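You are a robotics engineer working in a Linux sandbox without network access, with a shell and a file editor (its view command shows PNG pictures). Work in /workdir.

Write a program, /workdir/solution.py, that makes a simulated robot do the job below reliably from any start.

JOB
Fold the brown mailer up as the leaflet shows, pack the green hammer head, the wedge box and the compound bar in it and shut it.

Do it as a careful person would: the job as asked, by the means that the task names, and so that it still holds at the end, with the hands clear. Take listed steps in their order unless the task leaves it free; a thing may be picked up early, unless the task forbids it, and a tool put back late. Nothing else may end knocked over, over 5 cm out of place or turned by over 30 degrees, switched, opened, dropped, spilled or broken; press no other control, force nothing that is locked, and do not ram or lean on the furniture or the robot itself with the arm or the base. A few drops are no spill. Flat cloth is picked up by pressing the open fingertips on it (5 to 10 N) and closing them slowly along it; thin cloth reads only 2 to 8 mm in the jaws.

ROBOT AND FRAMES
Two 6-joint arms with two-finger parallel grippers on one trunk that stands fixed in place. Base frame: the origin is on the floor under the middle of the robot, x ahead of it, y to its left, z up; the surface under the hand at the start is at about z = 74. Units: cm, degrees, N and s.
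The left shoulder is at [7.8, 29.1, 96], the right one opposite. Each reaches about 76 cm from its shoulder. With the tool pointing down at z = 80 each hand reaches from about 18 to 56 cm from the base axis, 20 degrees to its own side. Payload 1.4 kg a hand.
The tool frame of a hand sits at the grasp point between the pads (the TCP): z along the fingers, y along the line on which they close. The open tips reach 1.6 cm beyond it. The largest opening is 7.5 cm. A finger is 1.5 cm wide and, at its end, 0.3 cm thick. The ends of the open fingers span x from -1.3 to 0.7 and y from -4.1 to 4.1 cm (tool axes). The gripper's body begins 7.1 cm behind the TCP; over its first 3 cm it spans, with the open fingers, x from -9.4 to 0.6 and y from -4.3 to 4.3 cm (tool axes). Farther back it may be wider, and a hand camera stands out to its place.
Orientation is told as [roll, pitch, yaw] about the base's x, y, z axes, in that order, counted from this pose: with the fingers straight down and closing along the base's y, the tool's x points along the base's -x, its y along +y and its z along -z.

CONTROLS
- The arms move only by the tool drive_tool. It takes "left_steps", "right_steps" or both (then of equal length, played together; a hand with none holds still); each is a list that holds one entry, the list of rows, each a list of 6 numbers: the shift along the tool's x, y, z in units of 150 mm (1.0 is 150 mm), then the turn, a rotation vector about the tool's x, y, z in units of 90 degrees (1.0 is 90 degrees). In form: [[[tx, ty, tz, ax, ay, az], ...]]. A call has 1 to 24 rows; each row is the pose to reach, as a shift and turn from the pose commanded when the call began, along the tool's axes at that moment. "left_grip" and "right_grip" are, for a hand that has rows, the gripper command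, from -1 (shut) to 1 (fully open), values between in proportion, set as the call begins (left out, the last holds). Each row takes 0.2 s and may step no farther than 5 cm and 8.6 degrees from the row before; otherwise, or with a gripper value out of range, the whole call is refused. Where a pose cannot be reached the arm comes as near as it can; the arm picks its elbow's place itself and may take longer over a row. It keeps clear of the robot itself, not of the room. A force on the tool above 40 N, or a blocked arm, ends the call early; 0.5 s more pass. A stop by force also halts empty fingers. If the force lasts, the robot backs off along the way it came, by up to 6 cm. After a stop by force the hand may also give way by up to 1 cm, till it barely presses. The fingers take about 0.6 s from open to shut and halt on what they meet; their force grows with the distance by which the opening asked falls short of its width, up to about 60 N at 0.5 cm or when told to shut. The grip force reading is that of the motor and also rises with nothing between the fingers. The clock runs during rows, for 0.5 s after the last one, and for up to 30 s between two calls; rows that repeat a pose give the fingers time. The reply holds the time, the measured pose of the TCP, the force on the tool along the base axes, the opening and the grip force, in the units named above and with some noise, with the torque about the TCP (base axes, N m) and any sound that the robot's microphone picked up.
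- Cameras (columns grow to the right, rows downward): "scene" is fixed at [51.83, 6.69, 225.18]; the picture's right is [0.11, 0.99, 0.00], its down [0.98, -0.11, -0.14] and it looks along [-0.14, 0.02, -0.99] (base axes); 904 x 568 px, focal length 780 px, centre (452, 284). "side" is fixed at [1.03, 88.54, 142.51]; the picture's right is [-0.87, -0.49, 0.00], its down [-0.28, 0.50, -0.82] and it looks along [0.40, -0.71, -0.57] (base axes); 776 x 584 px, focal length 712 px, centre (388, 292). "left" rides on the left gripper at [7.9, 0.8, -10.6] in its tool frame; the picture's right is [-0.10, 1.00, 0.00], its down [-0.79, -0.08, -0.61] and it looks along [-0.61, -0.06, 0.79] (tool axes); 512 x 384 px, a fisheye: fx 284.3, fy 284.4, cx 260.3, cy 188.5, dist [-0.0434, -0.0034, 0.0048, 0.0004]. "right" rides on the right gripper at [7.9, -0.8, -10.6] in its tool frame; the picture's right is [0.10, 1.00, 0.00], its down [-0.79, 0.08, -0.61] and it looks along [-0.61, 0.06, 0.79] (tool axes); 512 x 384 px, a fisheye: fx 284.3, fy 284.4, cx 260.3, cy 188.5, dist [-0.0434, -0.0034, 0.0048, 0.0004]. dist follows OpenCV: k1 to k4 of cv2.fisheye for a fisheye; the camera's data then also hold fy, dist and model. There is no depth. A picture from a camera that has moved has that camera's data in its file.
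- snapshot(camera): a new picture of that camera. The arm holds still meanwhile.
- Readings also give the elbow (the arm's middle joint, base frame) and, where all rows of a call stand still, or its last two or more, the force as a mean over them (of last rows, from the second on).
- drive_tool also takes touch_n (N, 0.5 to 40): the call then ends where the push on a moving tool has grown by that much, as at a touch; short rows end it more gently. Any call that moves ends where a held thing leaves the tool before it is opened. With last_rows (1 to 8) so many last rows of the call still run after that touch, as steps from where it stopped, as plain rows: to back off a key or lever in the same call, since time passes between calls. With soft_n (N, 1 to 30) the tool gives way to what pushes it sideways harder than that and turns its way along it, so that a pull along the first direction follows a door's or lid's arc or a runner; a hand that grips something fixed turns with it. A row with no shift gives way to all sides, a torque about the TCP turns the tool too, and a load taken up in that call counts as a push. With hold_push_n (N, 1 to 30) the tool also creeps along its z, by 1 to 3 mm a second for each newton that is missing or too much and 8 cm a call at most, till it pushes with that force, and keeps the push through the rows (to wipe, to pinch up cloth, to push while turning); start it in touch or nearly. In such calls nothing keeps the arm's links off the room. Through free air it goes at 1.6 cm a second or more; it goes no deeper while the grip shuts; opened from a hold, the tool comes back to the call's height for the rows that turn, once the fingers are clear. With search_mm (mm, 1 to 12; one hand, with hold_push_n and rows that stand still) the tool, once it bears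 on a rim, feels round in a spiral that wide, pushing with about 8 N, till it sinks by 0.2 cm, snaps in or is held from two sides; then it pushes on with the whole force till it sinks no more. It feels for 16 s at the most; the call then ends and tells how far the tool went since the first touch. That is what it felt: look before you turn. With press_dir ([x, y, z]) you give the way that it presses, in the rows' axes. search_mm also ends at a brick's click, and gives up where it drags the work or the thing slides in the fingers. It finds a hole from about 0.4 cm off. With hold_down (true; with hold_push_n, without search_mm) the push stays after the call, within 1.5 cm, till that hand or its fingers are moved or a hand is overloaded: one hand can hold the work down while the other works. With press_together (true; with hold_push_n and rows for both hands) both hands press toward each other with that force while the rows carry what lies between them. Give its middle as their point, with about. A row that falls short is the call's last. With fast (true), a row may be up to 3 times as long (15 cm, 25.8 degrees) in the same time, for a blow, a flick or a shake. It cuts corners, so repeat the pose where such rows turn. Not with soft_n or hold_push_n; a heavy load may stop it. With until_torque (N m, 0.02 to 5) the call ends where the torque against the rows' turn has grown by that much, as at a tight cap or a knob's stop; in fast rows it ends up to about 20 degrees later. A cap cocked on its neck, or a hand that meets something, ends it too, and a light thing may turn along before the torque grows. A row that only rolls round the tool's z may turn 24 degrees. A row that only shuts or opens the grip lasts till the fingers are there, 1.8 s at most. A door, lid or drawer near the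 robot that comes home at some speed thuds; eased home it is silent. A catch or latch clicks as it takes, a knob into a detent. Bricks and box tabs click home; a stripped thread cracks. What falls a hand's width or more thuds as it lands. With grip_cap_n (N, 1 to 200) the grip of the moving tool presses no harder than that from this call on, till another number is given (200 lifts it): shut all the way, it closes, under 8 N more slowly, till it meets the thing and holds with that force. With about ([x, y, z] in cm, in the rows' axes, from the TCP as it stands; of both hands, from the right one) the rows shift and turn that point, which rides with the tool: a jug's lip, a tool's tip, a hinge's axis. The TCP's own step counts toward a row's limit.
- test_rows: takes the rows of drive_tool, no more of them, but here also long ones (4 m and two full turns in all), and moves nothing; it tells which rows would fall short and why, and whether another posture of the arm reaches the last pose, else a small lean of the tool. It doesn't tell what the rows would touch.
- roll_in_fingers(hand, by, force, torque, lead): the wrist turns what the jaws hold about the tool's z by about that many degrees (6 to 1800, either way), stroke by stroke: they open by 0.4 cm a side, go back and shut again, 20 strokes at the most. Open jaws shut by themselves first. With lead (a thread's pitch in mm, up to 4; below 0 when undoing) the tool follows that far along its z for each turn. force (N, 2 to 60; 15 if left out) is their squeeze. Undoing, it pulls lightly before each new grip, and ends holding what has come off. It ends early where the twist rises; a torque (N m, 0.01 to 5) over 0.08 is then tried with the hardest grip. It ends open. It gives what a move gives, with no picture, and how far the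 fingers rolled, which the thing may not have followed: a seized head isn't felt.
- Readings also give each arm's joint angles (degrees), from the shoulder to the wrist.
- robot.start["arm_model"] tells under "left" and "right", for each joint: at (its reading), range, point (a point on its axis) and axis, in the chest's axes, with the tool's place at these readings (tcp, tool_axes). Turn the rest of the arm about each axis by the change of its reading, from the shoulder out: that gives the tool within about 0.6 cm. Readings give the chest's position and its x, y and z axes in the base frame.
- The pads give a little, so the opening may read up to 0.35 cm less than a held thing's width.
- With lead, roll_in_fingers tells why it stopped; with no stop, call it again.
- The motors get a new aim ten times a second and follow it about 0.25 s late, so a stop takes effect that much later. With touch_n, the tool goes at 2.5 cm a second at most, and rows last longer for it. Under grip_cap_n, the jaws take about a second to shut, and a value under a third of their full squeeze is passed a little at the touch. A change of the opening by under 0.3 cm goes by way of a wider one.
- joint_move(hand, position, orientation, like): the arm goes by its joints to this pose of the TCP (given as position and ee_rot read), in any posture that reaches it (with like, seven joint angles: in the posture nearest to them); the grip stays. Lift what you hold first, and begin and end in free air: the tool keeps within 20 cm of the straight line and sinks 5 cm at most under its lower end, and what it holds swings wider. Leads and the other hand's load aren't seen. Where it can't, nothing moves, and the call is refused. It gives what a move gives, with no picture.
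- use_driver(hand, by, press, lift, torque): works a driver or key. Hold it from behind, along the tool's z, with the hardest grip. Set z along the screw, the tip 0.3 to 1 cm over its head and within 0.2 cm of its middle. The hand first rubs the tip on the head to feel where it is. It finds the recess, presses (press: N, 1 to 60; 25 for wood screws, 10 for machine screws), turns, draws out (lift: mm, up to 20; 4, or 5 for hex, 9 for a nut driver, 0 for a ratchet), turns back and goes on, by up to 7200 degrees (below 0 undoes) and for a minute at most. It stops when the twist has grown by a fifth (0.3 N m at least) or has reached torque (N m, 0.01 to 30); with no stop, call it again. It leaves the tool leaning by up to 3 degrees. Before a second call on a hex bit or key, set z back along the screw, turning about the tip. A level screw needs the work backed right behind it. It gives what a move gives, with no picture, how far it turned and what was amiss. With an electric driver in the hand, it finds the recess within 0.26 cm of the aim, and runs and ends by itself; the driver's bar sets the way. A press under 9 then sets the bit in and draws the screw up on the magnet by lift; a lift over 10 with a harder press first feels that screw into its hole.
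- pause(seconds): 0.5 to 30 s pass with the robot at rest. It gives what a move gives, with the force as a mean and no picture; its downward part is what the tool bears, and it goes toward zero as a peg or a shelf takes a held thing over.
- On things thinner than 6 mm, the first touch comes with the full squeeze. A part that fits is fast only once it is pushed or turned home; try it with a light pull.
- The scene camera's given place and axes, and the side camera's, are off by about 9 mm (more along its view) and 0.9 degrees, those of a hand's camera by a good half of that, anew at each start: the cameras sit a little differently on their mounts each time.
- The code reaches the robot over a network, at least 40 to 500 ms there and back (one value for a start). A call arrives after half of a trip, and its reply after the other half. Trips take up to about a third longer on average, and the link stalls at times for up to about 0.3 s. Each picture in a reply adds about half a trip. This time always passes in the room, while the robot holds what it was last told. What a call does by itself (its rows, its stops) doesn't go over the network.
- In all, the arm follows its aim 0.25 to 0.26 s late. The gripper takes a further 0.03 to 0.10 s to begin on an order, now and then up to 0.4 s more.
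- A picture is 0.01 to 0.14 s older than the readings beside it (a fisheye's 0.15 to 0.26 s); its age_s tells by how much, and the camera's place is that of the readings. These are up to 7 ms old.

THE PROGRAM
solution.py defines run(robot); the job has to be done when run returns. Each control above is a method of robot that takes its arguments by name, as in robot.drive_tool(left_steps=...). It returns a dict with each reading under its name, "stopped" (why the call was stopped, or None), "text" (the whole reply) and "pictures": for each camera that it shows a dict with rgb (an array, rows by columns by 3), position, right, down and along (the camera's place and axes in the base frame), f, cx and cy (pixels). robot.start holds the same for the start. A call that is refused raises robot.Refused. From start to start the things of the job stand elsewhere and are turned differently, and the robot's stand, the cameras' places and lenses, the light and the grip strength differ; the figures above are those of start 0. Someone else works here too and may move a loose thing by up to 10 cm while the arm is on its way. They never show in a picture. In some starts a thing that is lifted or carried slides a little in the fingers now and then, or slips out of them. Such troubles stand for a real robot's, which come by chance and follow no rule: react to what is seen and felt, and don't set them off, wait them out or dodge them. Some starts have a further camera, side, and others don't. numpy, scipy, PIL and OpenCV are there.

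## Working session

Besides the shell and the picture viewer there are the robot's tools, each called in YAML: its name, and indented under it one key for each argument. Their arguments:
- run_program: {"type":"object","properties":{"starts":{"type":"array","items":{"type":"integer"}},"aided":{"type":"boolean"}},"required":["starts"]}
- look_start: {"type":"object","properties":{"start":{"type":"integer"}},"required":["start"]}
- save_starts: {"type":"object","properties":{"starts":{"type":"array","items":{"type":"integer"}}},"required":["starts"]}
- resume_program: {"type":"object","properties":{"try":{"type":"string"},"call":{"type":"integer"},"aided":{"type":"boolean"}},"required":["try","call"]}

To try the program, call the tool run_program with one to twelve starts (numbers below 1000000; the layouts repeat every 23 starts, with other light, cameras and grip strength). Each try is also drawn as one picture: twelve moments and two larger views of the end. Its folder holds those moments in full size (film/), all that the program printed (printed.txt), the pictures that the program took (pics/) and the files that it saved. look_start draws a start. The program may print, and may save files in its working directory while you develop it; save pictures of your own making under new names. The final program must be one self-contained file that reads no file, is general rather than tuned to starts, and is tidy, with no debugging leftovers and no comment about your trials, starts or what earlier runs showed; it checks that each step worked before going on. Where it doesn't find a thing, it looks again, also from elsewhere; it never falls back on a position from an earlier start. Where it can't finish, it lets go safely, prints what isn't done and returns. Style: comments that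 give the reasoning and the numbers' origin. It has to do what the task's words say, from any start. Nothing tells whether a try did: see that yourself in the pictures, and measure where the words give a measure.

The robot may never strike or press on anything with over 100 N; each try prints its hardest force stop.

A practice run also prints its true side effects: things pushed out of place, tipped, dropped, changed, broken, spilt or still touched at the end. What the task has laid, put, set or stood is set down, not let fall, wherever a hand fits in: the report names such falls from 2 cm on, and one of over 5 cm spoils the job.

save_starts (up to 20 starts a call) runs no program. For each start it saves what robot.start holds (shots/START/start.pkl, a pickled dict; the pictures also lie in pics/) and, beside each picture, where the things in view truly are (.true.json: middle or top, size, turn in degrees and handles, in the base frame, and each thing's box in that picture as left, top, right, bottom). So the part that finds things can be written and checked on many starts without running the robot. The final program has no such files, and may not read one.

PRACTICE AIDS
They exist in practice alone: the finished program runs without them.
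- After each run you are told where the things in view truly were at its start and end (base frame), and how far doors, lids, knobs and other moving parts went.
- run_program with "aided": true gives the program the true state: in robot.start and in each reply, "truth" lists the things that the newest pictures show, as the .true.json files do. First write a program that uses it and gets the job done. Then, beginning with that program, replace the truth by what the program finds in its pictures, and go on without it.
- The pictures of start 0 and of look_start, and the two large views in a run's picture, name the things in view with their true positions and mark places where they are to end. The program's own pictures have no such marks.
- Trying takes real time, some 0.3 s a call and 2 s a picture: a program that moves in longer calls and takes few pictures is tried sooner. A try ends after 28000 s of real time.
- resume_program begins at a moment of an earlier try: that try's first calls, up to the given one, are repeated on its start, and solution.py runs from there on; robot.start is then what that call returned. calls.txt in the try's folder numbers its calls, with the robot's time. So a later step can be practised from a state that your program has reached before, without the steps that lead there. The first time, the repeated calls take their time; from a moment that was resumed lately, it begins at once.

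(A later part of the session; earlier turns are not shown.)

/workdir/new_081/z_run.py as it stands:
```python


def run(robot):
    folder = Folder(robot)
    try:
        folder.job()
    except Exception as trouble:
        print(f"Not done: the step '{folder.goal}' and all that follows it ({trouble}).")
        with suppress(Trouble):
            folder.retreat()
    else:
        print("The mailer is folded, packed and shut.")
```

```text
truly, parts that move: brown mailer left outer wall turns from 90 (shut) to 0 (open) degrees: 0 at the start, -0.1 to 90.4 on the way, 89.6 at the end; brown mailer left wall top turns from 90 (shut) to 0 (open) degrees: 0 at the start, -0.1 to 98 on the way, 81.6 at the end; brown mailer left front ear turns from 90 (shut) to 0 (open) degrees: -0 at the start, -3.8 to 150.5 on the way, 89.5 at the end; brown mailer left inner wall turns from 90 (shut) to 0 (open) degrees: 0 at the start, 0 to 101.6 on the way, 97.7 at the end; brown mailer left back ear turns from 90 (shut) to 0 (open) degrees: 0 at the start, -9.4 to 143.6 on the way, 89.6 at the end; brown mailer right wall top turns from 90 (shut) to 0 (open) degrees: 0 at the start, -0.1 to 100.5 on the way, 83.4 at the end; brown mailer right inner wall turns from 90 (shut) to 0 (open) degrees: 0 at the start, 0 to 101.8 on the way, 95.9 at the end; brown mailer front wall turns from 90 (shut) to 0 (open) degrees: 0 at the start, 0 to 139.5 on the way, 86.6 at the end
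Trouble with the step 'pack the green hammer head': the fingers closed to 0.0 cm on the green hammer head.
The mailer is folded, packed and shut.

start 706: the program ran to its end; ended at 752 s after 652 calls; force stops 0; side effects: none; picture: runs/107_start706/film.png
truly, at the start (base frame, cm): brown mailer middle [36.6, -7.8, 74.1], turned -101.0 degrees; green hammer head middle [31.5, 29.5, 75.1], turned 26.0 degrees; brown mailer inside top [37.0, -7.9, 74.3], turned -101.0 degrees; wedge box middle [47.1, -33.7, 74.9], turned 126.0 degrees; compound bar middle [34.7, -41.2, 74.9], turned -51.0 degrees; brown mailer right inner wall middle [32.7, -28.5, 74.1], turned to 0.0 degrees (shut 90.0, open 0.0); brown mailer right wall top middle [33.4, -24.9, 74.1], turned to 0.0 degrees (shut 90.0, open 0.0); brown mailer right outer wall middle [34.0, -21.3, 74.1], turned to 0.0 degrees (shut 90.0, open 0.0); brown mailer left front ear middle [29.8, 6.5, 74.1], turned to -0.0 degrees (shut 90.0, open 0.0); brown mailer right back ear middle [43.4, -22.1, 74.1], turned to 0.0 degrees (shut 90.0, open 0.0); brown mailer right front ear middle [25.0, -18.6, 74.1], turned to -0.0 degrees (shut 90.0, open 0.0); brown mailer front wall middle [27.3, -6.0, 74.1], turned to 0.0 degrees (shut 90.0, open 0.0); brown mailer left outer wall middle [39.2, 5.6, 74.1], turned to 0.0 degrees (shut 90.0, open 0.0); brown mailer left wall top middle [39.9, 9.2, 74.1], turned to 0.0 degrees (shut 90.0, open 0.0); brown mailer left inner wall middle [40.6, 12.8, 74.1], turned to 0.0 degrees (shut 90.0, open 0.0); brown mailer right lid wing middle [53.0, -22.9, 74.1], turned to 0.0 degrees (shut 90.0, open 0.0)
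truly, at the end (base frame, cm): brown mailer middle [38.6, -0.8, 74.1], turned -92.0 degrees; green hammer head middle [37.9, 4.2, 75.4], turned 87.0 degrees; brown mailer inside top [39.0, -0.8, 74.3], turned -92.0 degrees; wedge box middle [38.5, -0.6, 75.2], turned 178.0 degrees; compound bar middle [38.5, -5.5, 75.2], turned -1.0 degrees; brown mailer right wall top middle [38.3, -10.8, 80.9], turned to 81.0 degrees (shut 90.0, open 0.0); brown mailer left wall top middle [38.9, 9.2, 80.9], turned to 80.9 degrees (shut 90.0, open 0.0); brown mailer right outer wall middle [38.3, -11.1, 77.5], turned to 89.7 degrees (shut 90.0, open 0.0); brown mailer right front ear middle [34.7, -10.7, 77.5], turned to 89.5 degrees (shut 90.0, open 0.0); brown mailer right inner wall middle [38.3, -10.4, 77.7], turned to 98.3 degrees (shut 90.0, open 0.0); brown mailer right lid wing middle [38.4, -9.9, 78.1], turned to 92.9 degrees (shut 90.0, open 0.0); brown mailer left front ear middle [35.4, 9.3, 77.5], turned to 89.5 degrees (shut 90.0, open 0.0); brown mailer right back ear middle [41.6, -10.9, 77.3], turned to 89.6 degrees (shut 90.0, open 0.0); brown mailer left outer wall middle [38.9, 9.6, 77.5], turned to 89.7 degrees (shut 90.0, open 0.0); brown mailer left inner wall middle [38.9, 8.8, 77.7], turned to 98.4 degrees (shut 90.0, open 0.0); brown mailer left lid wing middle [39.0, 8.4, 78.1], turned to 90.0 degrees (shut 90.0, open 0.0)
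truly, parts that move: brown mailer right inner wall turns from 90 (shut) to 0 (open) degrees: 0 at the start, 0 to 108.1 on the way, 98.3 at the end; brown mailer right wall top turns from 90 (shut) to 0 (open) degrees: 0 at the start, -0.1 to 98.1 on the way, 81 at the end; brown mailer right outer wall turns from 90 (shut) to 0 (open) degrees: 0 at the start, -0.1 to 90.4 on the way, 89.7 at the end; brown mailer left front ear turns from 90 (shut) to 0 (open) degrees: -0 at the start, -3.6 to 151 on the way, 89.5 at the end; brown mailer right back ear turns from 90 (shut) to 0 (open) degrees: 0 at the start, -6.7 to 141.4 on the way, 89.6 at the end; brown mailer right front ear turns from 90 (shut) to 0 (open) degrees: -0 at the start, -3.6 to 148.6 on the way, 89.5 at the end; brown mailer front wall turns from 90 (shut) to 0 (open) degrees: 0 at the start, 0 to 139.3 on the way, 87.1 at the end; brown mailer left outer wall turns from 90 (shut) to 0 (open) degrees: 0 at the start, -0.1 to 90.4 on the way, 89.7 at the end
Trouble with the step 'clear the green hammer head away': stopped in row 14 (left hand): the held thing left the tool; the commanded pose is now the measured one.
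Trouble with the step 'clear the wedge box away': stopped in row 8 (right hand): the held thing left the tool; the commanded pose is now the measured one.
Trouble with the step 'clear the wedge box away': stopped in row 8 (right hand): the held thing left the tool; the commanded pose is now the measured one.
The mailer is folded, packed and shut.

start 708: the program ran to its end; ended at 759 s after 596 calls; force stops 0; side effects: none; picture: runs/107_start708/film.png
truly, at the start (base frame, cm): brown mailer middle [37.3, -3.6, 74.1], turned -98.0 degrees; green hammer head middle [37.7, 41.1, 75.1], turned 177.0 degrees; brown mailer inside top [37.7, -3.7, 74.3], turned -98.0 degrees; wedge box middle [49.4, -35.2, 74.9], turned -61.0 degrees; compound bar middle [31.2, -35.1, 74.9], turned -4.0 degrees; brown mailer right outer wall middle [35.4, -17.2, 74.1], turned to 0.0 degrees (shut 90.0, open 0.0); brown mailer right wall top middle [34.9, -20.8, 74.1], turned to 0.0 degrees (shut 90.0, open 0.0); brown mailer left front ear middle [29.7, 10.3, 74.1], turned to -0.0 degrees (shut 90.0, open 0.0); brown mailer right inner wall middle [34.4, -24.4, 74.1], turned to 0.0 degrees (shut 90.0, open 0.0); brown mailer front wall middle [27.9, -2.3, 74.1], turned to 0.0 degrees (shut 90.0, open 0.0); brown mailer right front ear middle [26.3, -15.0, 74.1], turned to -0.0 degrees (shut 90.0, open 0.0); brown mailer right back ear middle [44.8, -17.5, 74.1], turned to 0.0 degrees (shut 90.0, open 0.0); brown mailer left outer wall middle [39.1, 10.0, 74.1], turned to 0.0 degrees (shut 90.0, open 0.0); brown mailer left wall top middle [39.6, 13.6, 74.1], turned to 0.0 degrees (shut 90.0, open 0.0); brown mailer left inner wall middle [40.1, 17.2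, 74.1], turned to 0.0 degrees (shut 90.0, open 0.0); brown mailer back wall middle [46.7, -4.9, 74.1], turned to -0.0 degrees (shut 90.0, open 0.0)
truly, at the end (base frame, cm): brown mailer middle [37.9, -0.8, 74.1], turned -91.0 degrees; green hammer head middle [37.3, 4.1, 75.4], turned 89.0 degrees; brown mailer inside top [38.3, -0.8, 74.3], turned -91.0 degrees; compound bar middle [38.3, -5.1, 75.2], turned 0.0 degrees; brown mailer right wall top middle [37.8, -10.8, 80.9], turned to 82.7 degrees (shut 90.0, open 0.0); brown mailer left wall top middle [38.1, 9.2, 80.9], turned to 81.9 degrees (shut 90.0, open 0.0); brown mailer right front ear middle [34.2, -10.7, 77.5], turned to 89.5 degrees (shut 90.0, open 0.0); brown mailer right outer wall middle [37.8, -11.1, 77.5], turned to 89.6 degrees (shut 90.0, open 0.0); brown mailer right inner wall middle [37.8, -10.4, 77.6], turned to 96.7 degrees (shut 90.0, open 0.0); brown mailer right lid wing middle [37.9, -9.9, 78.1], turned to 90.8 degrees (shut 90.0, open 0.0); brown mailer left front ear middle [34.5, 9.3, 77.5], turned to 89.5 degrees (shut 90.0, open 0.0); brown mailer right back ear middle [41.1, -10.8, 77.3], turned to 89.6 degrees (shut 90.0, open 0.0); brown mailer left outer wall middle [38.1, 9.6, 77.5], turned to 89.6 degrees (shut 90.0, open 0.0); brown mailer left inner wall middle [38.1, 8.9, 77.6], turned to 97.4 degrees (shut 90.0, open 0.0); brown mailer left lid wing middle [38.1, 8.4, 78.1], turned to 90.2 degrees (shut 90.0, open 0.0); brown mailer left back ear middle [41.4, 9.2, 77.3], turned to 89.6 degrees (shut 90.0, open 0.0)
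truly, parts that move: brown mailer right outer wall turns from 90 (shut) to 0 (open) degrees: 0 at the start, 0 to 90.4 on the way, 89.6 at the end; brown mailer right wall top turns from 90 (shut) to 0 (open) degrees: 0 at the start, -0.1 to 99.1 on the way, 82.7 at the end; brown mailer left front ear turns from 90 (shut) to 0 (open) degrees: -0 at the start, -3.9 to 152.9 on the way, 89.5 at the end; brown mailer right inner wall turns from 90 (shut) to 0 (open) degrees: 0 at the start, 0 to 99.6 on the way, 96.7 at the end; brown mailer front wall turns from 90 (shut) to 0 (open) degrees: 0 at the start, 0 to 139.7 on the way, 86.4 at the end; brown mailer right front ear turns from 90 (shut) to 0 (open) degrees: -0 at the start, -3.9 to 148.6 on the way, 89.5 at the end; brown mailer right back ear turns from 90 (shut) to 0 (open) degrees: 0 at the start, -7.3 to 142.6 on the way, 89.6 at the end; brown mailer left outer wall turns from 90 (shut) to 0 (open) degrees: 0 at the start, -0.1 to 90.4 on the way, 89.6 at the end
The mailer is folded, packed and shut.

start 710: the program ran to its end; ended at 851 s after 649 calls; force stops 0; side effects: none; picture: runs/107_start710/film.png
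truly, at the start (base frame, cm): brown mailer middle [45.3, 4.7, 74.1], turned -4.0 degrees; green hammer head middle [29.6, 45.5, 75.1], turned -117.0 degrees; brown mailer inside top [45.4, 5.1, 74.3], turned -4.0 degrees; wedge box middle [39.9, -21.1, 74.9], turned 35.0 degrees; compound bar middle [45.9, -30.2, 74.9], turned 70.0 degrees; brown mailer left back ear middle [33.2, 14.8, 74.1], turned to 0.0 degrees (shut 90.0, open 0.0); brown mailer left outer wall middle [31.7, 5.5, 74.1], turned to 0.0 degrees (shut 90.0, open 0.0); brown mailer left wall top middle [28.0, 5.8, 74.1], turned to 0.0 degrees (shut 90.0, open 0.0); brown mailer left inner wall middle [24.4, 6.0, 74.1], turned to 0.0 degrees (shut 90.0, open 0.0); brown mailer left front ear middle [32.0, -3.9, 74.1], turned to -0.0 degrees (shut 90.0, open 0.0); brown mailer left lid wing middle [34.9, 24.3, 74.1], turned to 0.0 degrees (shut 90.0, open 0.0); brown mailer back wall middle [46.0, 14.2, 74.1], turned to -0.0 degrees (shut 90.0, open 0.0); brown mailer front wall middle [44.7, -4.8, 74.1], turned to 0.0 degrees (shut 90.0, open 0.0); brown mailer lid middle [46.6, 23.5, 74.1], turned to -0.0 degrees (shut 90.0, open 0.0); brown mailer tuck flap middle [47.1, 32.4, 74.1], turned to -0.0 degrees (shut 90.0, open 0.0); brown mailer right back ear middle [58.7, 13.2, 74.1], turned to 0.0 degrees (shut 90.0, open 0.0)
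truly, at the end (base frame, cm): brown mailer middle [38.2, -1.2, 74.1], turned -90.0 degrees; green hammer head middle [37.7, 3.9, 75.4], turned -90.0 degrees; wedge box middle [38.2, -0.6, 75.2], turned 0.0 degrees; compound bar middle [38.7, -5.6, 75.2], turned 1.0 degrees; brown mailer right wall top middle [38.2, -11.2, 80.9], turned to 82.4 degrees (shut 90.0, open 0.0); brown mailer left wall top middle [38.2, 8.9, 80.9], turned to 81.4 degrees (shut 90.0, open 0.0); brown mailer right front ear middle [34.6, -11.2, 77.5], turned to 89.5 degrees (shut 90.0, open 0.0); brown mailer right outer wall middle [38.2, -11.5, 77.5], turned to 89.6 degrees (shut 90.0, open 0.0); brown mailer right inner wall middle [38.2, -10.8, 77.6], turned to 97.0 degrees (shut 90.0, open 0.0); brown mailer right lid wing middle [38.2, -10.1, 78.1], turned to 96.7 degrees (shut 90.0, open 0.0); brown mailer left front ear middle [34.6, 8.8, 77.5], turned to 89.5 degrees (shut 90.0, open 0.0); brown mailer left outer wall middle [38.2, 9.2, 77.5], turned to 89.6 degrees (shut 90.0, open 0.0); brown mailer right back ear middle [41.5, -11.2, 77.3], turned to 89.6 degrees (shut 90.0, open 0.0); brown mailer left inner wall middle [38.2, 8.5, 77.7], turned to 97.9 degrees (shut 90.0, open 0.0); brown mailer left lid wing middle [38.2, 7.6, 78.2], turned to 100.2 degrees (shut 90.0, open 0.0); brown mailer left back ear middle [41.5, 8.8, 77.3], turned to 89.6 degrees (shut 90.0, open 0.0)
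truly, parts that move: brown mailer left back ear turns from 90 (shut) to 0 (open) degrees: 0 at the start, -8.9 to 143.7 on the way, 89.6 at the end; brown mailer left outer wall turns from 90 (shut) to 0 (open) degrees: 0 at the start, -0.1 to 90.4 on the way, 89.6 at the end; brown mailer left wall top turns from 90 (shut) to 0 (open) degrees: 0 at the start, -0.1 to 96 on the way, 81.4 at the end; brown mailer left inner wall turns from 90 (shut) to 0 (open) degrees: 0 at the start, 0 to 101.3 on the way, 97.9 at the end; brown mailer left front ear turns from 90 (shut) to 0 (open) degrees: -0 at the start, -4 to 151.5 on the way, 89.5 at the end; brown mailer left lid wing turns from 90 (shut) to 0 (open) degrees: 0 at the start, 0 to 172 on the way, 100.2 at the end; brown mailer back wall turns from 90 (shut) to 0 (open) degrees: -0 at the start, -0.1 to 141 on the way, 91.1 at the end; brown mailer front wall turns from 90 (shut) to 0 (open) degrees: 0 at the start, 0 to 139.6 on the way, 86.6 at the end
The mailer is folded, packed and shut.

start 712: the program ran to its end; ended at 923 s after 619 calls; force stops 0; side effects: none; picture: runs/107_start712/film.png
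truly, at the start (base frame, cm): brown mailer middle [32.6, 18.2, 74.1], turned -125.0 degrees; green hammer head middle [46.8, 49.6, 75.1], turned -29.0 degrees; brown mailer inside top [32.9, 18.0, 74.3], turned -125.0 degrees; wedge box middle [27.3, -20.2, 74.9], turned -135.0 degrees; compound bar middle [56.7, -9.2, 74.9], turned -151.0 degrees; brown mailer right back ear middle [33.0, 2.4, 74.1], turned to 0.0 degrees (shut 90.0, open 0.0); brown mailer right inner wall middle [20.6, 0.9, 74.1], turned to 0.0 degrees (shut 90.0, open 0.0); brown mailer right wall top middle [22.7, 3.9, 74.1], turned to 0.0 degrees (shut 90.0, open 0.0); brown mailer right outer wall middle [24.8, 6.9, 74.1], turned to 0.0 degrees (shut 90.0, open 0.0); brown mailer front wall middle [24.8, 23.6, 74.1], turned to 0.0 degrees (shut 90.0, open 0.0); brown mailer right lid wing middle [41.5, -2.2, 74.1], turned to 0.0 degrees (shut 90.0, open 0.0); brown mailer left front ear middle [32.1, 34.0, 74.1], turned to -0.0 degrees (shut 90.0, open 0.0); brown mailer left outer wall middle [40.4, 29.5, 74.1], turned to 0.0 degrees (shut 90.0, open 0.0); brown mailer right front ear middle [17.6, 13.0, 74.1], turned to -0.0 degrees (shut 90.0, open 0.0); brown mailer left wall top middle [42.5, 32.5, 74.1], turned to 0.0 degrees (shut 90.0, open 0.0); brown mailer back wall middle [40.4, 12.8, 74.1], turned to -0.0 degrees (shut 90.0, open 0.0)
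truly, at the end (base frame, cm): brown mailer middle [38.0, 0.2, 74.1], turned -89.0 degrees; green hammer head middle [37.2, 5.3, 75.4], turned -91.0 degrees; wedge box middle [38.2, 0.9, 75.2], turned -179.0 degrees; compound bar middle [38.7, -4.1, 75.2], turned -180.0 degrees; brown mailer left wall top middle [37.9, 10.3, 80.9], turned to 81.5 degrees (shut 90.0, open 0.0); brown mailer right wall top middle [38.1, -9.8, 80.9], turned to 82.3 degrees (shut 90.0, open 0.0); brown mailer left front ear middle [34.3, 10.2, 77.5], turned to 89.5 degrees (shut 90.0, open 0.0); brown mailer left outer wall middle [37.9, 10.6, 77.5], turned to 89.6 degrees (shut 90.0, open 0.0); brown mailer right front ear middle [34.5, -9.8, 77.5], turned to 89.5 degrees (shut 90.0, open 0.0); brown mailer right outer wall middle [38.1, -10.1, 77.5], turned to 89.6 degrees (shut 90.0, open 0.0); brown mailer left inner wall middle [37.9, 9.9, 77.7], turned to 97.8 degrees (shut 90.0, open 0.0); brown mailer right inner wall middle [38.1, -9.4, 77.6], turned to 97.0 degrees (shut 90.0, open 0.0); brown mailer left lid wing middle [38.0, 9.1, 78.1], turned to 97.0 degrees (shut 90.0, open 0.0); brown mailer left back ear middle [41.3, 10.3, 77.3], turned to 89.6 degrees (shut 90.0, open 0.0); brown mailer right back ear middle [41.5, -9.7, 77.3], turned to 89.6 degrees (shut 90.0, open 0.0); brown mailer lid middle [38.1, 0.2, 80.6], turned to 91.1 degrees (shut 90.0, open 0.0)
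truly, parts that move: brown mailer right back ear turns from 90 (shut) to 0 (open) degrees: 0 at the start, -9.6 to 144.4 on the way, 89.6 at the end; brown mailer right inner wall turns from 90 (shut) to 0 (open) degrees: 0 at the start, 0 to 103.5 on the way, 97 at the end; brown mailer right wall top turns from 90 (shut) to 0 (open) degrees: 0 at the start, -0.1 to 99.1 on the way, 82.3 at the end; brown mailer right outer wall turns from 90 (shut) to 0 (open) degrees: 0 at the start, 0 to 90.4 on the way, 89.6 at the end; brown mailer front wall turns from 90 (shut) to 0 (open) degrees: 0 at the start, 0 to 139.5 on the way, 86.2 at the end; brown mailer right lid wing turns from 90 (shut) to 0 (open) degrees: 0 at the start, 0 to 172 on the way, 94.1 at the end; brown mailer left front ear turns from 90 (shut) to 0 (open) degrees: -0 at the start, -3.7 to 151.5 on the way, 89.5 at the end; brown mailer left outer wall turns from 90 (shut) to 0 (open) degrees: 0 at the start, -0.1 to 90.4 on the way, 89.6 at the end
Trouble with the step 'pack the compound bar': stopped in row 8 (right hand): the held thing left the tool; the commanded pose is now the measured one.
The mailer is folded, packed and shut.

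start 713: the program ran to its end; ended at 772 s after 652 calls; force stops 0; side effects: none; picture: runs/107_start713/film.png
truly, at the start (base frame, cm): brown mailer middle [31.3, 12.7, 74.1], turned -129.0 degrees; green hammer head middle [29.9, 43.0, 75.1], turned 113.0 degrees; brown mailer inside top [31.7, 12.5, 74.3], turned -129.0 degrees; wedge box middle [34.5, -12.6, 74.9], turned -58.0 degrees; compound bar middle [36.4, -35.3, 74.9], turned -57.0 degrees; brown mailer right lid wing middle [38.7, -8.3, 74.1], turned to 0.0 degrees (shut 90.0, open 0.0); brown mailer right back ear middle [30.6, -3.1, 74.1], turned to 0.0 degrees (shut 90.0, open 0.0); brown mailer right wall top middle [20.4, -0.8, 74.1], turned to 0.0 degrees (shut 90.0, open 0.0); brown mailer right inner wall middle [18.1, -3.6, 74.1], turned to 0.0 degrees (shut 90.0, open 0.0); brown mailer front wall middle [24.0, 18.7, 74.1], turned to 0.0 degrees (shut 90.0, open 0.0); brown mailer right outer wall middle [22.7, 2.0, 74.1], turned to 0.0 degrees (shut 90.0, open 0.0); brown mailer lid middle [46.0, 0.9, 74.1], turned to -0.0 degrees (shut 90.0, open 0.0); brown mailer back wall middle [38.8, 6.7, 74.1], turned to -0.0 degrees (shut 90.0, open 0.0); brown mailer left front ear middle [32.1, 28.5, 74.1], turned to -0.0 degrees (shut 90.0, open 0.0); brown mailer left outer wall middle [39.9, 23.4, 74.1], turned to 0.0 degrees (shut 90.0, open 0.0); brown mailer right front ear middle [16.0, 8.7, 74.1], turned to -0.0 degrees (shut 90.0, open 0.0)
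truly, at the end (base frame, cm): brown mailer middle [36.8, -7.1, 74.1], turned -102.0 degrees; green hammer head middle [37.0, -2.4, 75.4], turned 77.0 degrees; brown mailer inside top [37.2, -7.2, 74.3], turned -102.0 degrees; wedge box middle [37.3, -7.3, 75.2], turned 169.0 degrees; compound bar middle [36.5, -11.9, 75.2], turned -13.0 degrees; brown mailer right lid wing middle [38.7, -17.0, 86.7], turned to 89.4 degrees (shut 90.0, open 0.0); brown mailer right wall top middle [34.7, -16.9, 80.9], turned to 82.5 degrees (shut 90.0, open 0.0); brown mailer tuck flap middle [39.8, -7.8, 93.3], turned to 74.6 degrees (shut 90.0, open 0.0); brown mailer right back ear middle [38.3, -17.7, 77.6], turned to 89.5 degrees (shut 90.0, open 0.0); brown mailer right outer wall middle [34.6, -17.2, 77.5], turned to 89.6 degrees (shut 90.0, open 0.0); brown mailer right inner wall middle [34.8, -16.5, 77.6], turned to 96.8 degrees (shut 90.0, open 0.0); brown mailer right front ear middle [31.2, -16.1, 77.5], turned to 89.5 degrees (shut 90.0, open 0.0); brown mailer lid middle [43.1, -8.5, 86.8], turned to 10.3 degrees (shut 90.0, open 0.0); brown mailer back wall middle [43.2, -8.5, 77.5], turned to 83.9 degrees (shut 90.0, open 0.0); brown mailer front wall middle [30.6, -5.7, 77.5], turned to 86.7 degrees (shut 90.0, open 0.0); brown mailer left lid wing middle [42.7, 1.1, 86.7], turned to 89.3 degrees (shut 90.0, open 0.0)
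truly, parts that move: brown mailer right lid wing turns from 90 (shut) to 0 (open) degrees: 0 at the start, 0 to 171.1 on the way, 89.4 at the end; brown mailer right back ear turns from 90 (shut) to 0 (open) degrees: 0 at the start, -8.8 to 141.7 on the way, 89.5 at the end; brown mailer right wall top turns from 90 (shut) to 0 (open) degrees: 0 at the start, -0.1 to 99.2 on the way, 82.5 at the end; brown mailer right inner wall turns from 90 (shut) to 0 (open) degrees: 0 at the start, 0 to 100 on the way, 96.8 at the end; brown mailer front wall turns from 90 (shut) to 0 (open) degrees: 0 at the start, 0 to 139.5 on the way, 86.7 at the end; brown mailer right outer wall turns from 90 (shut) to 0 (open) degrees: 0 at the start, 0 to 90.4 on the way, 89.6 at the end; brown mailer lid turns from 90 (shut) to 0 (open) degrees: -0 at the start, -2.7 to 39.4 on the way, 10.3 at the end; brown mailer back wall turns from 90 (shut) to 0 (open) degrees: -0 at the start, -0.1 to 140.7 on the way, 83.9 at the end
Trouble with the step 'shut the lid': the left hand does not reach [48.1 10.9 84.8].
Trouble with the step 'shut the lid': the left hand does not reach [48.  10.9 84.8].
Trouble with the step 'shut the lid': the left hand does not reach [47.9 10.9 84.8].
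Trouble with the step 'shut the lid': the left hand does not reach [49.2 10.  83.8].
Not done: the step 'shut the lid' and all that follows it (five tries did not do it).

start 714: the program ran to its end; ended at 943 s after 630 calls; force stops 0; side effects: none; picture: runs/107_start714/film.png
truly, at the start (base frame, cm): brown mailer middle [46.7, -17.4, 74.1], turned -21.0 degrees; green hammer head middle [33.3, 12.6, 75.1], turned -33.0 degrees; brown mailer inside top [46.9, -17.0, 74.3], turned -21.0 degrees; wedge box middle [31.7, -34.7, 74.9], turned 81.0 degrees; compound bar middle [39.8, -48.7, 74.9], turned -13.0 degrees; brown mailer left inner wall middle [27.1, -10.0, 74.1], turned to 0.0 degrees (shut 90.0, open 0.0); brown mailer left wall top middle [30.4, -11.2, 74.1], turned to 0.0 degrees (shut 90.0, open 0.0); brown mailer left back ear middle [38.1, -4.1, 74.1], turned to 0.0 degrees (shut 90.0, open 0.0); brown mailer left outer wall middle [33.9, -12.5, 74.1], turned to 0.0 degrees (shut 90.0, open 0.0); brown mailer left lid wing middle [42.4, 4.5, 74.1], turned to 0.0 degrees (shut 90.0, open 0.0); brown mailer left front ear middle [31.5, -21.6, 74.1], turned to -0.0 degrees (shut 90.0, open 0.0); brown mailer front wall middle [43.4, -26.2, 74.1], turned to 0.0 degrees (shut 90.0, open 0.0); brown mailer back wall middle [50.1, -8.4, 74.1], turned to -0.0 degrees (shut 90.0, open 0.0); brown mailer lid middle [53.4, 0.3, 74.1], turned to -0.0 degrees (shut 90.0, open 0.0); brown mailer right front ear middle [55.4, -30.6, 74.1], turned to -0.0 degrees (shut 90.0, open 0.0); brown mailer tuck flap middle [56.5, 8.7, 74.1], turned to -0.0 degrees (shut 90.0, open 0.0)
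truly, at the end (base frame, cm): brown mailer middle [38.8, -0.4, 74.1], turned -90.0 degrees; green hammer head middle [38.1, 4.5, 75.4], turned 89.0 degrees; brown mailer inside top [39.2, -0.4, 74.3], turned -90.0 degrees; wedge box middle [39.1, 0.1, 75.2], turned 180.0 degrees; brown mailer right wall top middle [38.8, -10.4, 80.9], turned to 82.4 degrees (shut 90.0, open 0.0); brown mailer left wall top middle [38.8, 9.7, 80.9], turned to 81.6 degrees (shut 90.0, open 0.0); brown mailer right front ear middle [35.2, -10.4, 77.5], turned to 89.5 degrees (shut 90.0, open 0.0); brown mailer right outer wall middle [38.8, -10.7, 77.5], turned to 89.6 degrees (shut 90.0, open 0.0); brown mailer left front ear middle [35.2, 9.6, 77.5], turned to 89.5 degrees (shut 90.0, open 0.0); brown mailer left outer wall middle [38.8, 10.0, 77.5], turned to 89.6 degrees (shut 90.0, open 0.0); brown mailer right inner wall middle [38.8, -10.0, 77.6], turned to 96.9 degrees (shut 90.0, open 0.0); brown mailer right lid wing middle [38.8, -9.5, 78.1], turned to 91.5 degrees (shut 90.0, open 0.0); brown mailer left inner wall middle [38.8, 9.3, 77.6], turned to 97.7 degrees (shut 90.0, open 0.0); brown mailer left lid wing middle [38.8, 8.8, 78.1], turned to 91.3 degrees (shut 90.0, open 0.0); brown mailer right back ear middle [42.1, -10.4, 77.3], turned to 89.6 degrees (shut 90.0, open 0.0); brown mailer left back ear middle [42.1, 9.6, 77.3], turned to 89.6 degrees (shut 90.0, open 0.0)
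truly, parts that move: brown mailer left inner wall turns from 90 (shut) to 0 (open) degrees: 0 at the start, 0 to 110 on the way, 97.7 at the end; brown mailer left wall top turns from 90 (shut) to 0 (open) degrees: 0 at the start, -0.1 to 97.9 on the way, 81.6 at the end; brown mailer left back ear turns from 90 (shut) to 0 (open) degrees: 0 at the start, -10 to 143 on the way, 89.6 at the end; brown mailer left outer wall turns from 90 (shut) to 0 (open) degrees: 0 at the start, -0.1 to 90.4 on the way, 89.6 at the end; brown mailer left lid wing turns from 90 (shut) to 0 (open) degrees: 0 at the start, 0 to 172 on the way, 91.3 at the end; brown mailer left front ear turns from 90 (shut) to 0 (open) degrees: -0 at the start, -4 to 151 on the way, 89.5 at the end; brown mailer front wall turns from 90 (shut) to 0 (open) degrees: 0 at the start, 0 to 139.5 on the way, 86.4 at the end; brown mailer back wall turns from 90 (shut) to 0 (open) degrees: -0 at the start, -0.1 to 141.6 on the way, 91.1 at the end
Trouble with the step 'clear the wedge box away': the fingers closed to 0.0 cm on the wedge box.
Trouble with the step 'fold the front': stopped in row 5 (left hand): the arm was blocked (arm near the robot's body); the commanded pose is now the measured one.
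The mailer is folded, packed and shut.

start 716: the program ran to its end; ended at 888 s after 666 calls; force stops 1, the hardest at 40 N; side effects: none; picture: runs/107_start716/film.png
truly, at the start (base frame, cm): brown mailer middle [33.0, 6.6, 74.1], turned -100.0 degrees; green hammer head middle [24.3, 43.4, 75.1], turned -19.0 degrees; brown mailer inside top [33.4, 6.5, 74.3], turned -100.0 degrees; wedge box middle [27.6, -23.9, 74.9], turned 25.0 degrees; compound bar middle [45.8, -16.4, 74.9], turned 21.0 degrees; brown mailer left outer wall middle [35.5, 20.1, 74.1], turned to 0.0 degrees (shut 90.0, open 0.0); brown mailer left wall top middle [36.1, 23.7, 74.1], turned to 0.0 degrees (shut 90.0, open 0.0); brown mailer left inner wall middle [36.8, 27.3, 74.1], turned to 0.0 degrees (shut 90.0, open 0.0); brown mailer left front ear middle [26.1, 20.8, 74.1], turned to -0.0 degrees (shut 90.0, open 0.0); brown mailer left back ear middle [44.5, 17.4, 74.1], turned to 0.0 degrees (shut 90.0, open 0.0); brown mailer right wall top middle [29.8, -10.5, 74.1], turned to 0.0 degrees (shut 90.0, open 0.0); brown mailer right outer wall middle [30.5, -6.9, 74.1], turned to 0.0 degrees (shut 90.0, open 0.0); brown mailer right inner wall middle [29.2, -14.1, 74.1], turned to 0.0 degrees (shut 90.0, open 0.0); brown mailer right back ear middle [39.9, -7.6, 74.1], turned to 0.0 degrees (shut 90.0, open 0.0); brown mailer front wall middle [23.7, 8.3, 74.1], turned to 0.0 degrees (shut 90.0, open 0.0); brown mailer right front ear middle [21.5, -4.3, 74.1], turned to -0.0 degrees (shut 90.0, open 0.0)
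truly, at the end (base frame, cm): brown mailer middle [37.6, -0.5, 74.1], turned -91.0 degrees; green hammer head middle [36.9, 4.6, 75.4], turned -91.0 degrees; brown mailer inside top [38.0, -0.5, 74.3], turned -91.0 degrees; wedge box middle [37.8, -0.2, 75.2], turned -1.0 degrees; brown mailer right wall top middle [37.5, -10.5, 80.9], turned to 82.5 degrees (shut 90.0, open 0.0); brown mailer left wall top middle [37.8, 9.5, 80.9], turned to 81.4 degrees (shut 90.0, open 0.0); brown mailer right outer wall middle [37.5, -10.9, 77.5], turned to 89.6 degrees (shut 90.0, open 0.0); brown mailer right front ear middle [33.9, -10.5, 77.5], turned to 89.5 degrees (shut 90.0, open 0.0); brown mailer right inner wall middle [37.5, -10.1, 77.6], turned to 96.9 degrees (shut 90.0, open 0.0); brown mailer right lid wing middle [37.6, -9.7, 78.1], turned to 91.0 degrees (shut 90.0, open 0.0); brown mailer left front ear middle [34.2, 9.6, 77.5], turned to 89.5 degrees (shut 90.0, open 0.0); brown mailer left outer wall middle [37.8, 9.8, 77.5], turned to 89.6 degrees (shut 90.0, open 0.0); brown mailer right back ear middle [40.8, -10.6, 77.3], turned to 89.6 degrees (shut 90.0, open 0.0); brown mailer left inner wall middle [37.8, 9.1, 77.7], turned to 97.9 degrees (shut 90.0, open 0.0); brown mailer left lid wing middle [37.8, 8.4, 78.1], turned to 96.9 degrees (shut 90.0, open 0.0); brown mailer left back ear middle [41.1, 9.5, 77.3], turned to 89.6 degrees (shut 90.0, open 0.0)
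truly, parts that move: brown mailer left outer wall turns from 90 (shut) to 0 (open) degrees: 0 at the start, -0.1 to 90.4 on the way, 89.6 at the end; brown mailer left wall top turns from 90 (shut) to 0 (open) degrees: 0 at the start, -0.1 to 97.8 on the way, 81.4 at the end; brown mailer left inner wall turns from 90 (shut) to 0 (open) degrees: 0 at the start, 0 to 107.9 on the way, 97.9 at the end; brown mailer left front ear turns from 90 (shut) to 0 (open) degrees: -0 at the start, -3.8 to 149.6 on the way, 89.5 at the end; brown mailer left back ear turns from 90 (shut) to 0 (open) degrees: 0 at the start, -12.9 to 143.8 on the way, 89.6 at the end; brown mailer right wall top turns from 90 (shut) to 0 (open) degrees: 0 at the start, -0.1 to 99.2 on the way, 82.5 at the end; brown mailer right outer wall turns from 90 (shut) to 0 (open) degrees: 0 at the start, 0 to 90.4 on the way, 89.6 at the end; brown mailer right inner wall turns from 90 (shut) to 0 (open) degrees: 0 at the start, 0 to 100.8 on the way, 96.9 at the end
Trouble with the step 'pack the green hammer head': stopped in row 11 (left hand): the held thing left the tool; the commanded pose is now the measured one.
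Trouble with the step 'pack the compound bar': stopped in row 10 (right hand): the held thing left the tool; the commanded pose is now the measured one.
The mailer is folded, packed and shut.

start 718: the program ran to its end; ended at 770 s after 623 calls; force stops 0; side effects: none; picture: runs/107_start718/film.png
truly, at the start (base frame, cm): brown mailer middle [45.3, 14.6, 74.1], turned -117.0 degrees; green hammer head middle [33.3, 42.4, 75.1], turned 31.0 degrees; brown mailer inside top [45.7, 14.4, 74.3], turned -117.0 degrees; wedge box middle [43.5, -29.6, 74.9], turned 119.0 degrees; compound bar middle [45.0, -20.7, 74.9], turned -12.0 degrees; brown mailer right inner wall middle [35.8, -4.2, 74.1], turned to 0.0 degrees (shut 90.0, open 0.0); brown mailer right front ear middle [31.2, 7.5, 74.1], turned to -0.0 degrees (shut 90.0, open 0.0); brown mailer front wall middle [36.9, 18.9, 74.1], turned to 0.0 degrees (shut 90.0, open 0.0); brown mailer right wall top middle [37.5, -0.9, 74.1], turned to 0.0 degrees (shut 90.0, open 0.0); brown mailer right outer wall middle [39.1, 2.4, 74.1], turned to 0.0 degrees (shut 90.0, open 0.0); brown mailer left front ear middle [42.7, 30.2, 74.1], turned to -0.0 degrees (shut 90.0, open 0.0); brown mailer right back ear middle [47.9, -1.0, 74.1], turned to 0.0 degrees (shut 90.0, open 0.0); brown mailer back wall middle [53.8, 10.3, 74.1], turned to -0.0 degrees (shut 90.0, open 0.0); brown mailer left outer wall middle [51.5, 26.8, 74.1], turned to 0.0 degrees (shut 90.0, open 0.0); brown mailer left wall top middle [53.2, 30.1, 74.1], turned to 0.0 degrees (shut 90.0, open 0.0); brown mailer right lid wing middle [56.9, -4.4, 74.1], turned to 0.0 degrees (shut 90.0, open 0.0)
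truly, at the end (base frame, cm): brown mailer middle [37.8, -1.3, 74.1], turned -90.0 degrees; green hammer head middle [37.4, 3.6, 75.4], turned 90.0 degrees; brown mailer inside top [38.2, -1.3, 74.3], turned -90.0 degrees; compound bar middle [38.1, -5.9, 75.2], turned 0.0 degrees; brown mailer right wall top middle [37.7, -11.3, 80.9], turned to 81.8 degrees (shut 90.0, open 0.0); brown mailer left wall top middle [37.9, 8.7, 80.9], turned to 81.7 degrees (shut 90.0, open 0.0); brown mailer right front ear middle [34.1, -11.3, 77.5], turned to 89.5 degrees (shut 90.0, open 0.0); brown mailer right outer wall middle [37.7, -11.6, 77.5], turned to 89.6 degrees (shut 90.0, open 0.0); brown mailer right inner wall middle [37.7, -10.9, 77.6], turned to 97.5 degrees (shut 90.0, open 0.0); brown mailer right lid wing middle [37.7, -10.4, 78.1], turned to 92.9 degrees (shut 90.0, open 0.0); brown mailer right back ear middle [41.0, -11.3, 77.3], turned to 89.6 degrees (shut 90.0, open 0.0); brown mailer left front ear middle [34.3, 8.8, 77.5], turned to 89.5 degrees (shut 90.0, open 0.0); brown mailer left outer wall middle [37.9, 9.1, 77.5], turned to 89.6 degrees (shut 90.0, open 0.0); brown mailer left inner wall middle [37.8, 8.4, 77.6], turned to 97.6 degrees (shut 90.0, open 0.0); brown mailer left lid wing middle [37.9, 7.8, 78.1], turned to 91.7 degrees (shut 90.0, open 0.0); brown mailer left back ear middle [41.2, 8.7, 77.3], turned to 89.6 degrees (shut 90.0, open 0.0)
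truly, parts that move: brown mailer right inner wall turns from 90 (shut) to 0 (open) degrees: 0 at the start, -0.1 to 101.5 on the way, 97.5 at the end; brown mailer right front ear turns from 90 (shut) to 0 (open) degrees: -0 at the start, -4 to 152 on the way, 89.5 at the end; brown mailer front wall turns from 90 (shut) to 0 (open) degrees: 0 at the start, 0 to 139.6 on the way, 86.6 at the end; brown mailer right wall top turns from 90 (shut) to 0 (open) degrees: 0 at the start, -0.1 to 99.2 on the way, 81.8 at the end; brown mailer right outer wall turns from 90 (shut) to 0 (open) degrees: 0 at the start, -0.2 to 90.4 on the way, 89.6 at the end; brown mailer left front ear turns from 90 (shut) to 0 (open) degrees: -0 at the start, -4 to 152.1 on the way, 89.5 at the end; brown mailer right back ear turns from 90 (shut) to 0 (open) degrees: 0 at the start, -11.4 to 140.9 on the way, 89.6 at the end; brown mailer back wall turns from 90 (shut) to 0 (open) degrees: -0 at the start, -0.1 to 142.2 on the way, 91.1 at the end
Trouble with the step 'clear the wedge box away': the fingers closed to 0.03 cm on the wedge box.
The mailer is folded, packed and shut.

start 720: the program ran to its end; ended at 824 s after 603 calls; force stops 0; side effects: none; picture: runs/107_start720/film.png
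truly, at the start (base frame, cm): brown mailer middle [34.9, 0.9, 74.1], turned -90.0 degrees; green hammer head middle [40.5, 47.3, 75.1], turned -118.0 degrees; brown mailer inside top [35.3, 0.9, 74.3], turned -90.0 degrees; wedge box middle [23.8, -25.0, 74.9], turned 45.0 degrees; compound bar middle [46.6, -31.4, 74.9], turned 21.0 degrees; brown mailer right inner wall middle [34.9, -20.2, 74.1], turned to 0.0 degrees (shut 90.0, open 0.0); brown mailer right wall top middle [34.9, -16.5, 74.1], turned to 0.0 degrees (shut 90.0, open 0.0); brown mailer left outer wall middle [34.9, 14.6, 74.1], turned to 0.0 degrees (shut 90.0, open 0.0); brown mailer left front ear middle [25.6, 13.6, 74.1], turned to -0.0 degrees (shut 90.0, open 0.0); brown mailer right outer wall middle [34.9, -12.8, 74.1], turned to 0.0 degrees (shut 90.0, open 0.0); brown mailer left wall top middle [34.9, 18.2, 74.1], turned to 0.0 degrees (shut 90.0, open 0.0); brown mailer left inner wall middle [34.9, 21.9, 74.1], turned to 0.0 degrees (shut 90.0, open 0.0); brown mailer right front ear middle [25.5, -11.9, 74.1], turned to -0.0 degrees (shut 90.0, open 0.0); brown mailer front wall middle [25.4, 0.9, 74.1], turned to 0.0 degrees (shut 90.0, open 0.0); brown mailer right back ear middle [44.3, -11.9, 74.1], turned to 0.0 degrees (shut 90.0, open 0.0); brown mailer left back ear middle [44.3, 13.6, 74.1], turned to 0.0 degrees (shut 90.0, open 0.0)
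truly, at the end (base frame, cm): brown mailer middle [37.6, -0.7, 74.1], turned -90.0 degrees; green hammer head middle [37.8, 4.3, 75.4], turned -90.0 degrees; brown mailer inside top [38.0, -0.7, 74.3], turned -90.0 degrees; compound bar middle [38.2, -5.4, 75.2], turned 0.0 degrees; brown mailer right wall top middle [37.6, -10.7, 80.9], turned to 82.8 degrees (shut 90.0, open 0.0); brown mailer left wall top middle [37.6, 9.3, 80.9], turned to 81.5 degrees (shut 90.0, open 0.0); brown mailer right front ear middle [34.0, -10.7, 77.5], turned to 89.5 degrees (shut 90.0, open 0.0); brown mailer right outer wall middle [37.6, -11.0, 77.5], turned to 89.6 degrees (shut 90.0, open 0.0); brown mailer right inner wall middle [37.6, -10.3, 77.6], turned to 96.5 degrees (shut 90.0, open 0.0); brown mailer right lid wing middle [37.7, -9.8, 78.1], turned to 91.5 degrees (shut 90.0, open 0.0); brown mailer left outer wall middle [37.6, 9.7, 77.5], turned to 89.6 degrees (shut 90.0, open 0.0); brown mailer left front ear middle [34.0, 9.3, 77.5], turned to 89.5 degrees (shut 90.0, open 0.0); brown mailer right back ear middle [40.9, -10.7, 77.3], turned to 89.6 degrees (shut 90.0, open 0.0); brown mailer left inner wall middle [37.6, 9.0, 77.7], turned to 97.8 degrees (shut 90.0, open 0.0); brown mailer left lid wing middle [37.6, 8.4, 78.1], turned to 92.6 degrees (shut 90.0, open 0.0); brown mailer left back ear middle [40.9, 9.3, 77.3], turned to 89.6 degrees (shut 90.0, open 0.0)
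truly, parts that move: brown mailer right inner wall turns from 90 (shut) to 0 (open) degrees: 0 at the start, 0 to 104.2 on the way, 96.5 at the end; brown mailer right wall top turns from 90 (shut) to 0 (open) degrees: 0 at the start, -0.1 to 100.2 on the way, 82.8 at the end; brown mailer left outer wall turns from 90 (shut) to 0 (open) degrees: 0 at the start, -0.1 to 90.4 on the way, 89.6 at the end; brown mailer left front ear turns from 90 (shut) to 0 (open) degrees: -0 at the start, -3.8 to 150.3 on the way, 89.5 at the end; brown mailer right outer wall turns from 90 (shut) to 0 (open) degrees: 0 at the start, 0 to 90.4 on the way, 89.6 at the end; brown mailer left wall top turns from 90 (shut) to 0 (open) degrees: 0 at the start, -0.1 to 97.9 on the way, 81.5 at the end; brown mailer left inner wall turns from 90 (shut) to 0 (open) degrees: 0 at the start, 0 to 100.1 on the way, 97.8 at the end; brown mailer right front ear turns from 90 (shut) to 0 (open) degrees: -0 at the start, -3.8 to 148.5 on the way, 89.5 at the end
The mailer is folded, packed and shut.
```

```bash
cd /workdir && cp final3.py solution.py
```

```text
(no output)
```

```bash
cd /workdir && wc -l new/*.py && cat new/z_run.py
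```

```text
   165 new/a_kin.py
    58 new/b_body.py
   208 new/c_arm.py
   100 new/d_card.py
   242 new/e_view.py
   236 new/f_eyes.py
   312 new/g_layout.py
   843 new/h_fold.py
    13 new/z_run.py
  2177 total


def run(robot):
    folder = Folder(robot)
    try:
        folder.job()
    except Exception as trouble:
        # Whatever went wrong, the hands are to end empty and clear.
        print(f"Not done: the step '{folder.goal}' and all that follows it ({trouble}).")
        with suppress(Trouble):
            folder.retreat()
    else:
        print("The mailer is folded, packed and shut.")
```

```bash
cd /workdir && cat mp.py; ls runs/107_start713/pics | grep scene.png | sort -n | sed 's/_scene.png//' | tr '\n' ' '
```

```text
"""mp.py RUN n n n : montage of the run's pictures, fixed cameras cropped round the station"""
import sys,glob,cv2,json,numpy as np
run=sorted(glob.glob('runs/'+sys.argv[1]+'*'))[0];out=[]
for n in sys.argv[2:]:
    f=glob.glob(run+'/pics/%03d_*.png'%int(n))[0];im=cv2.imread(f)
    if 'side' in f or 'scene' in f:
        p=json.load(open(f[:-3]+'json'));d=np.array([39,0,82])-p['position'];z=d@p['along'];x,y=p['cx']+p['f']*(d@p['right'])/z,p['cy']+p['f']*(d@p['down'])/z;k=400/(p['f']*48/z)
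        im=cv2.warpAffine(im,np.array([[k,0,200-k*x],[0,k,150-k*y]]),(400,300),flags=cv2.INTER_CUBIC)
    else: im=cv2.resize(im,(400,300),interpolation=cv2.INTER_AREA)
    im=((im/255)**.7*255).astype(np.uint8);cv2.putText(im,n,(4,16),0,.5,(255,255,0),1,cv2.LINE_AA);out.append(im)
n=3 if len(out)!=4 else 2
while len(out)%n: out.append(out[0]*0)
cv2.imwrite('v/a.png',np.vstack([np.hstack(out[i:i+n]) for i in range(0,len(out),n)]))
000 003 058 073 090 107 119 130 133 136 161 177 198 215 224 233 244 268 280 289 322 327 336 368 373 392 412 433 438 448 480 485 503 521 539 548 560 572 577 586 595 607 610 622 653 661 669 677 685 
```

```bash
cd /workdir && python3 mp.py 107_start713 539 548 560 572 577 586 595 607 610 622 653 661
```

```text
(no output)
```

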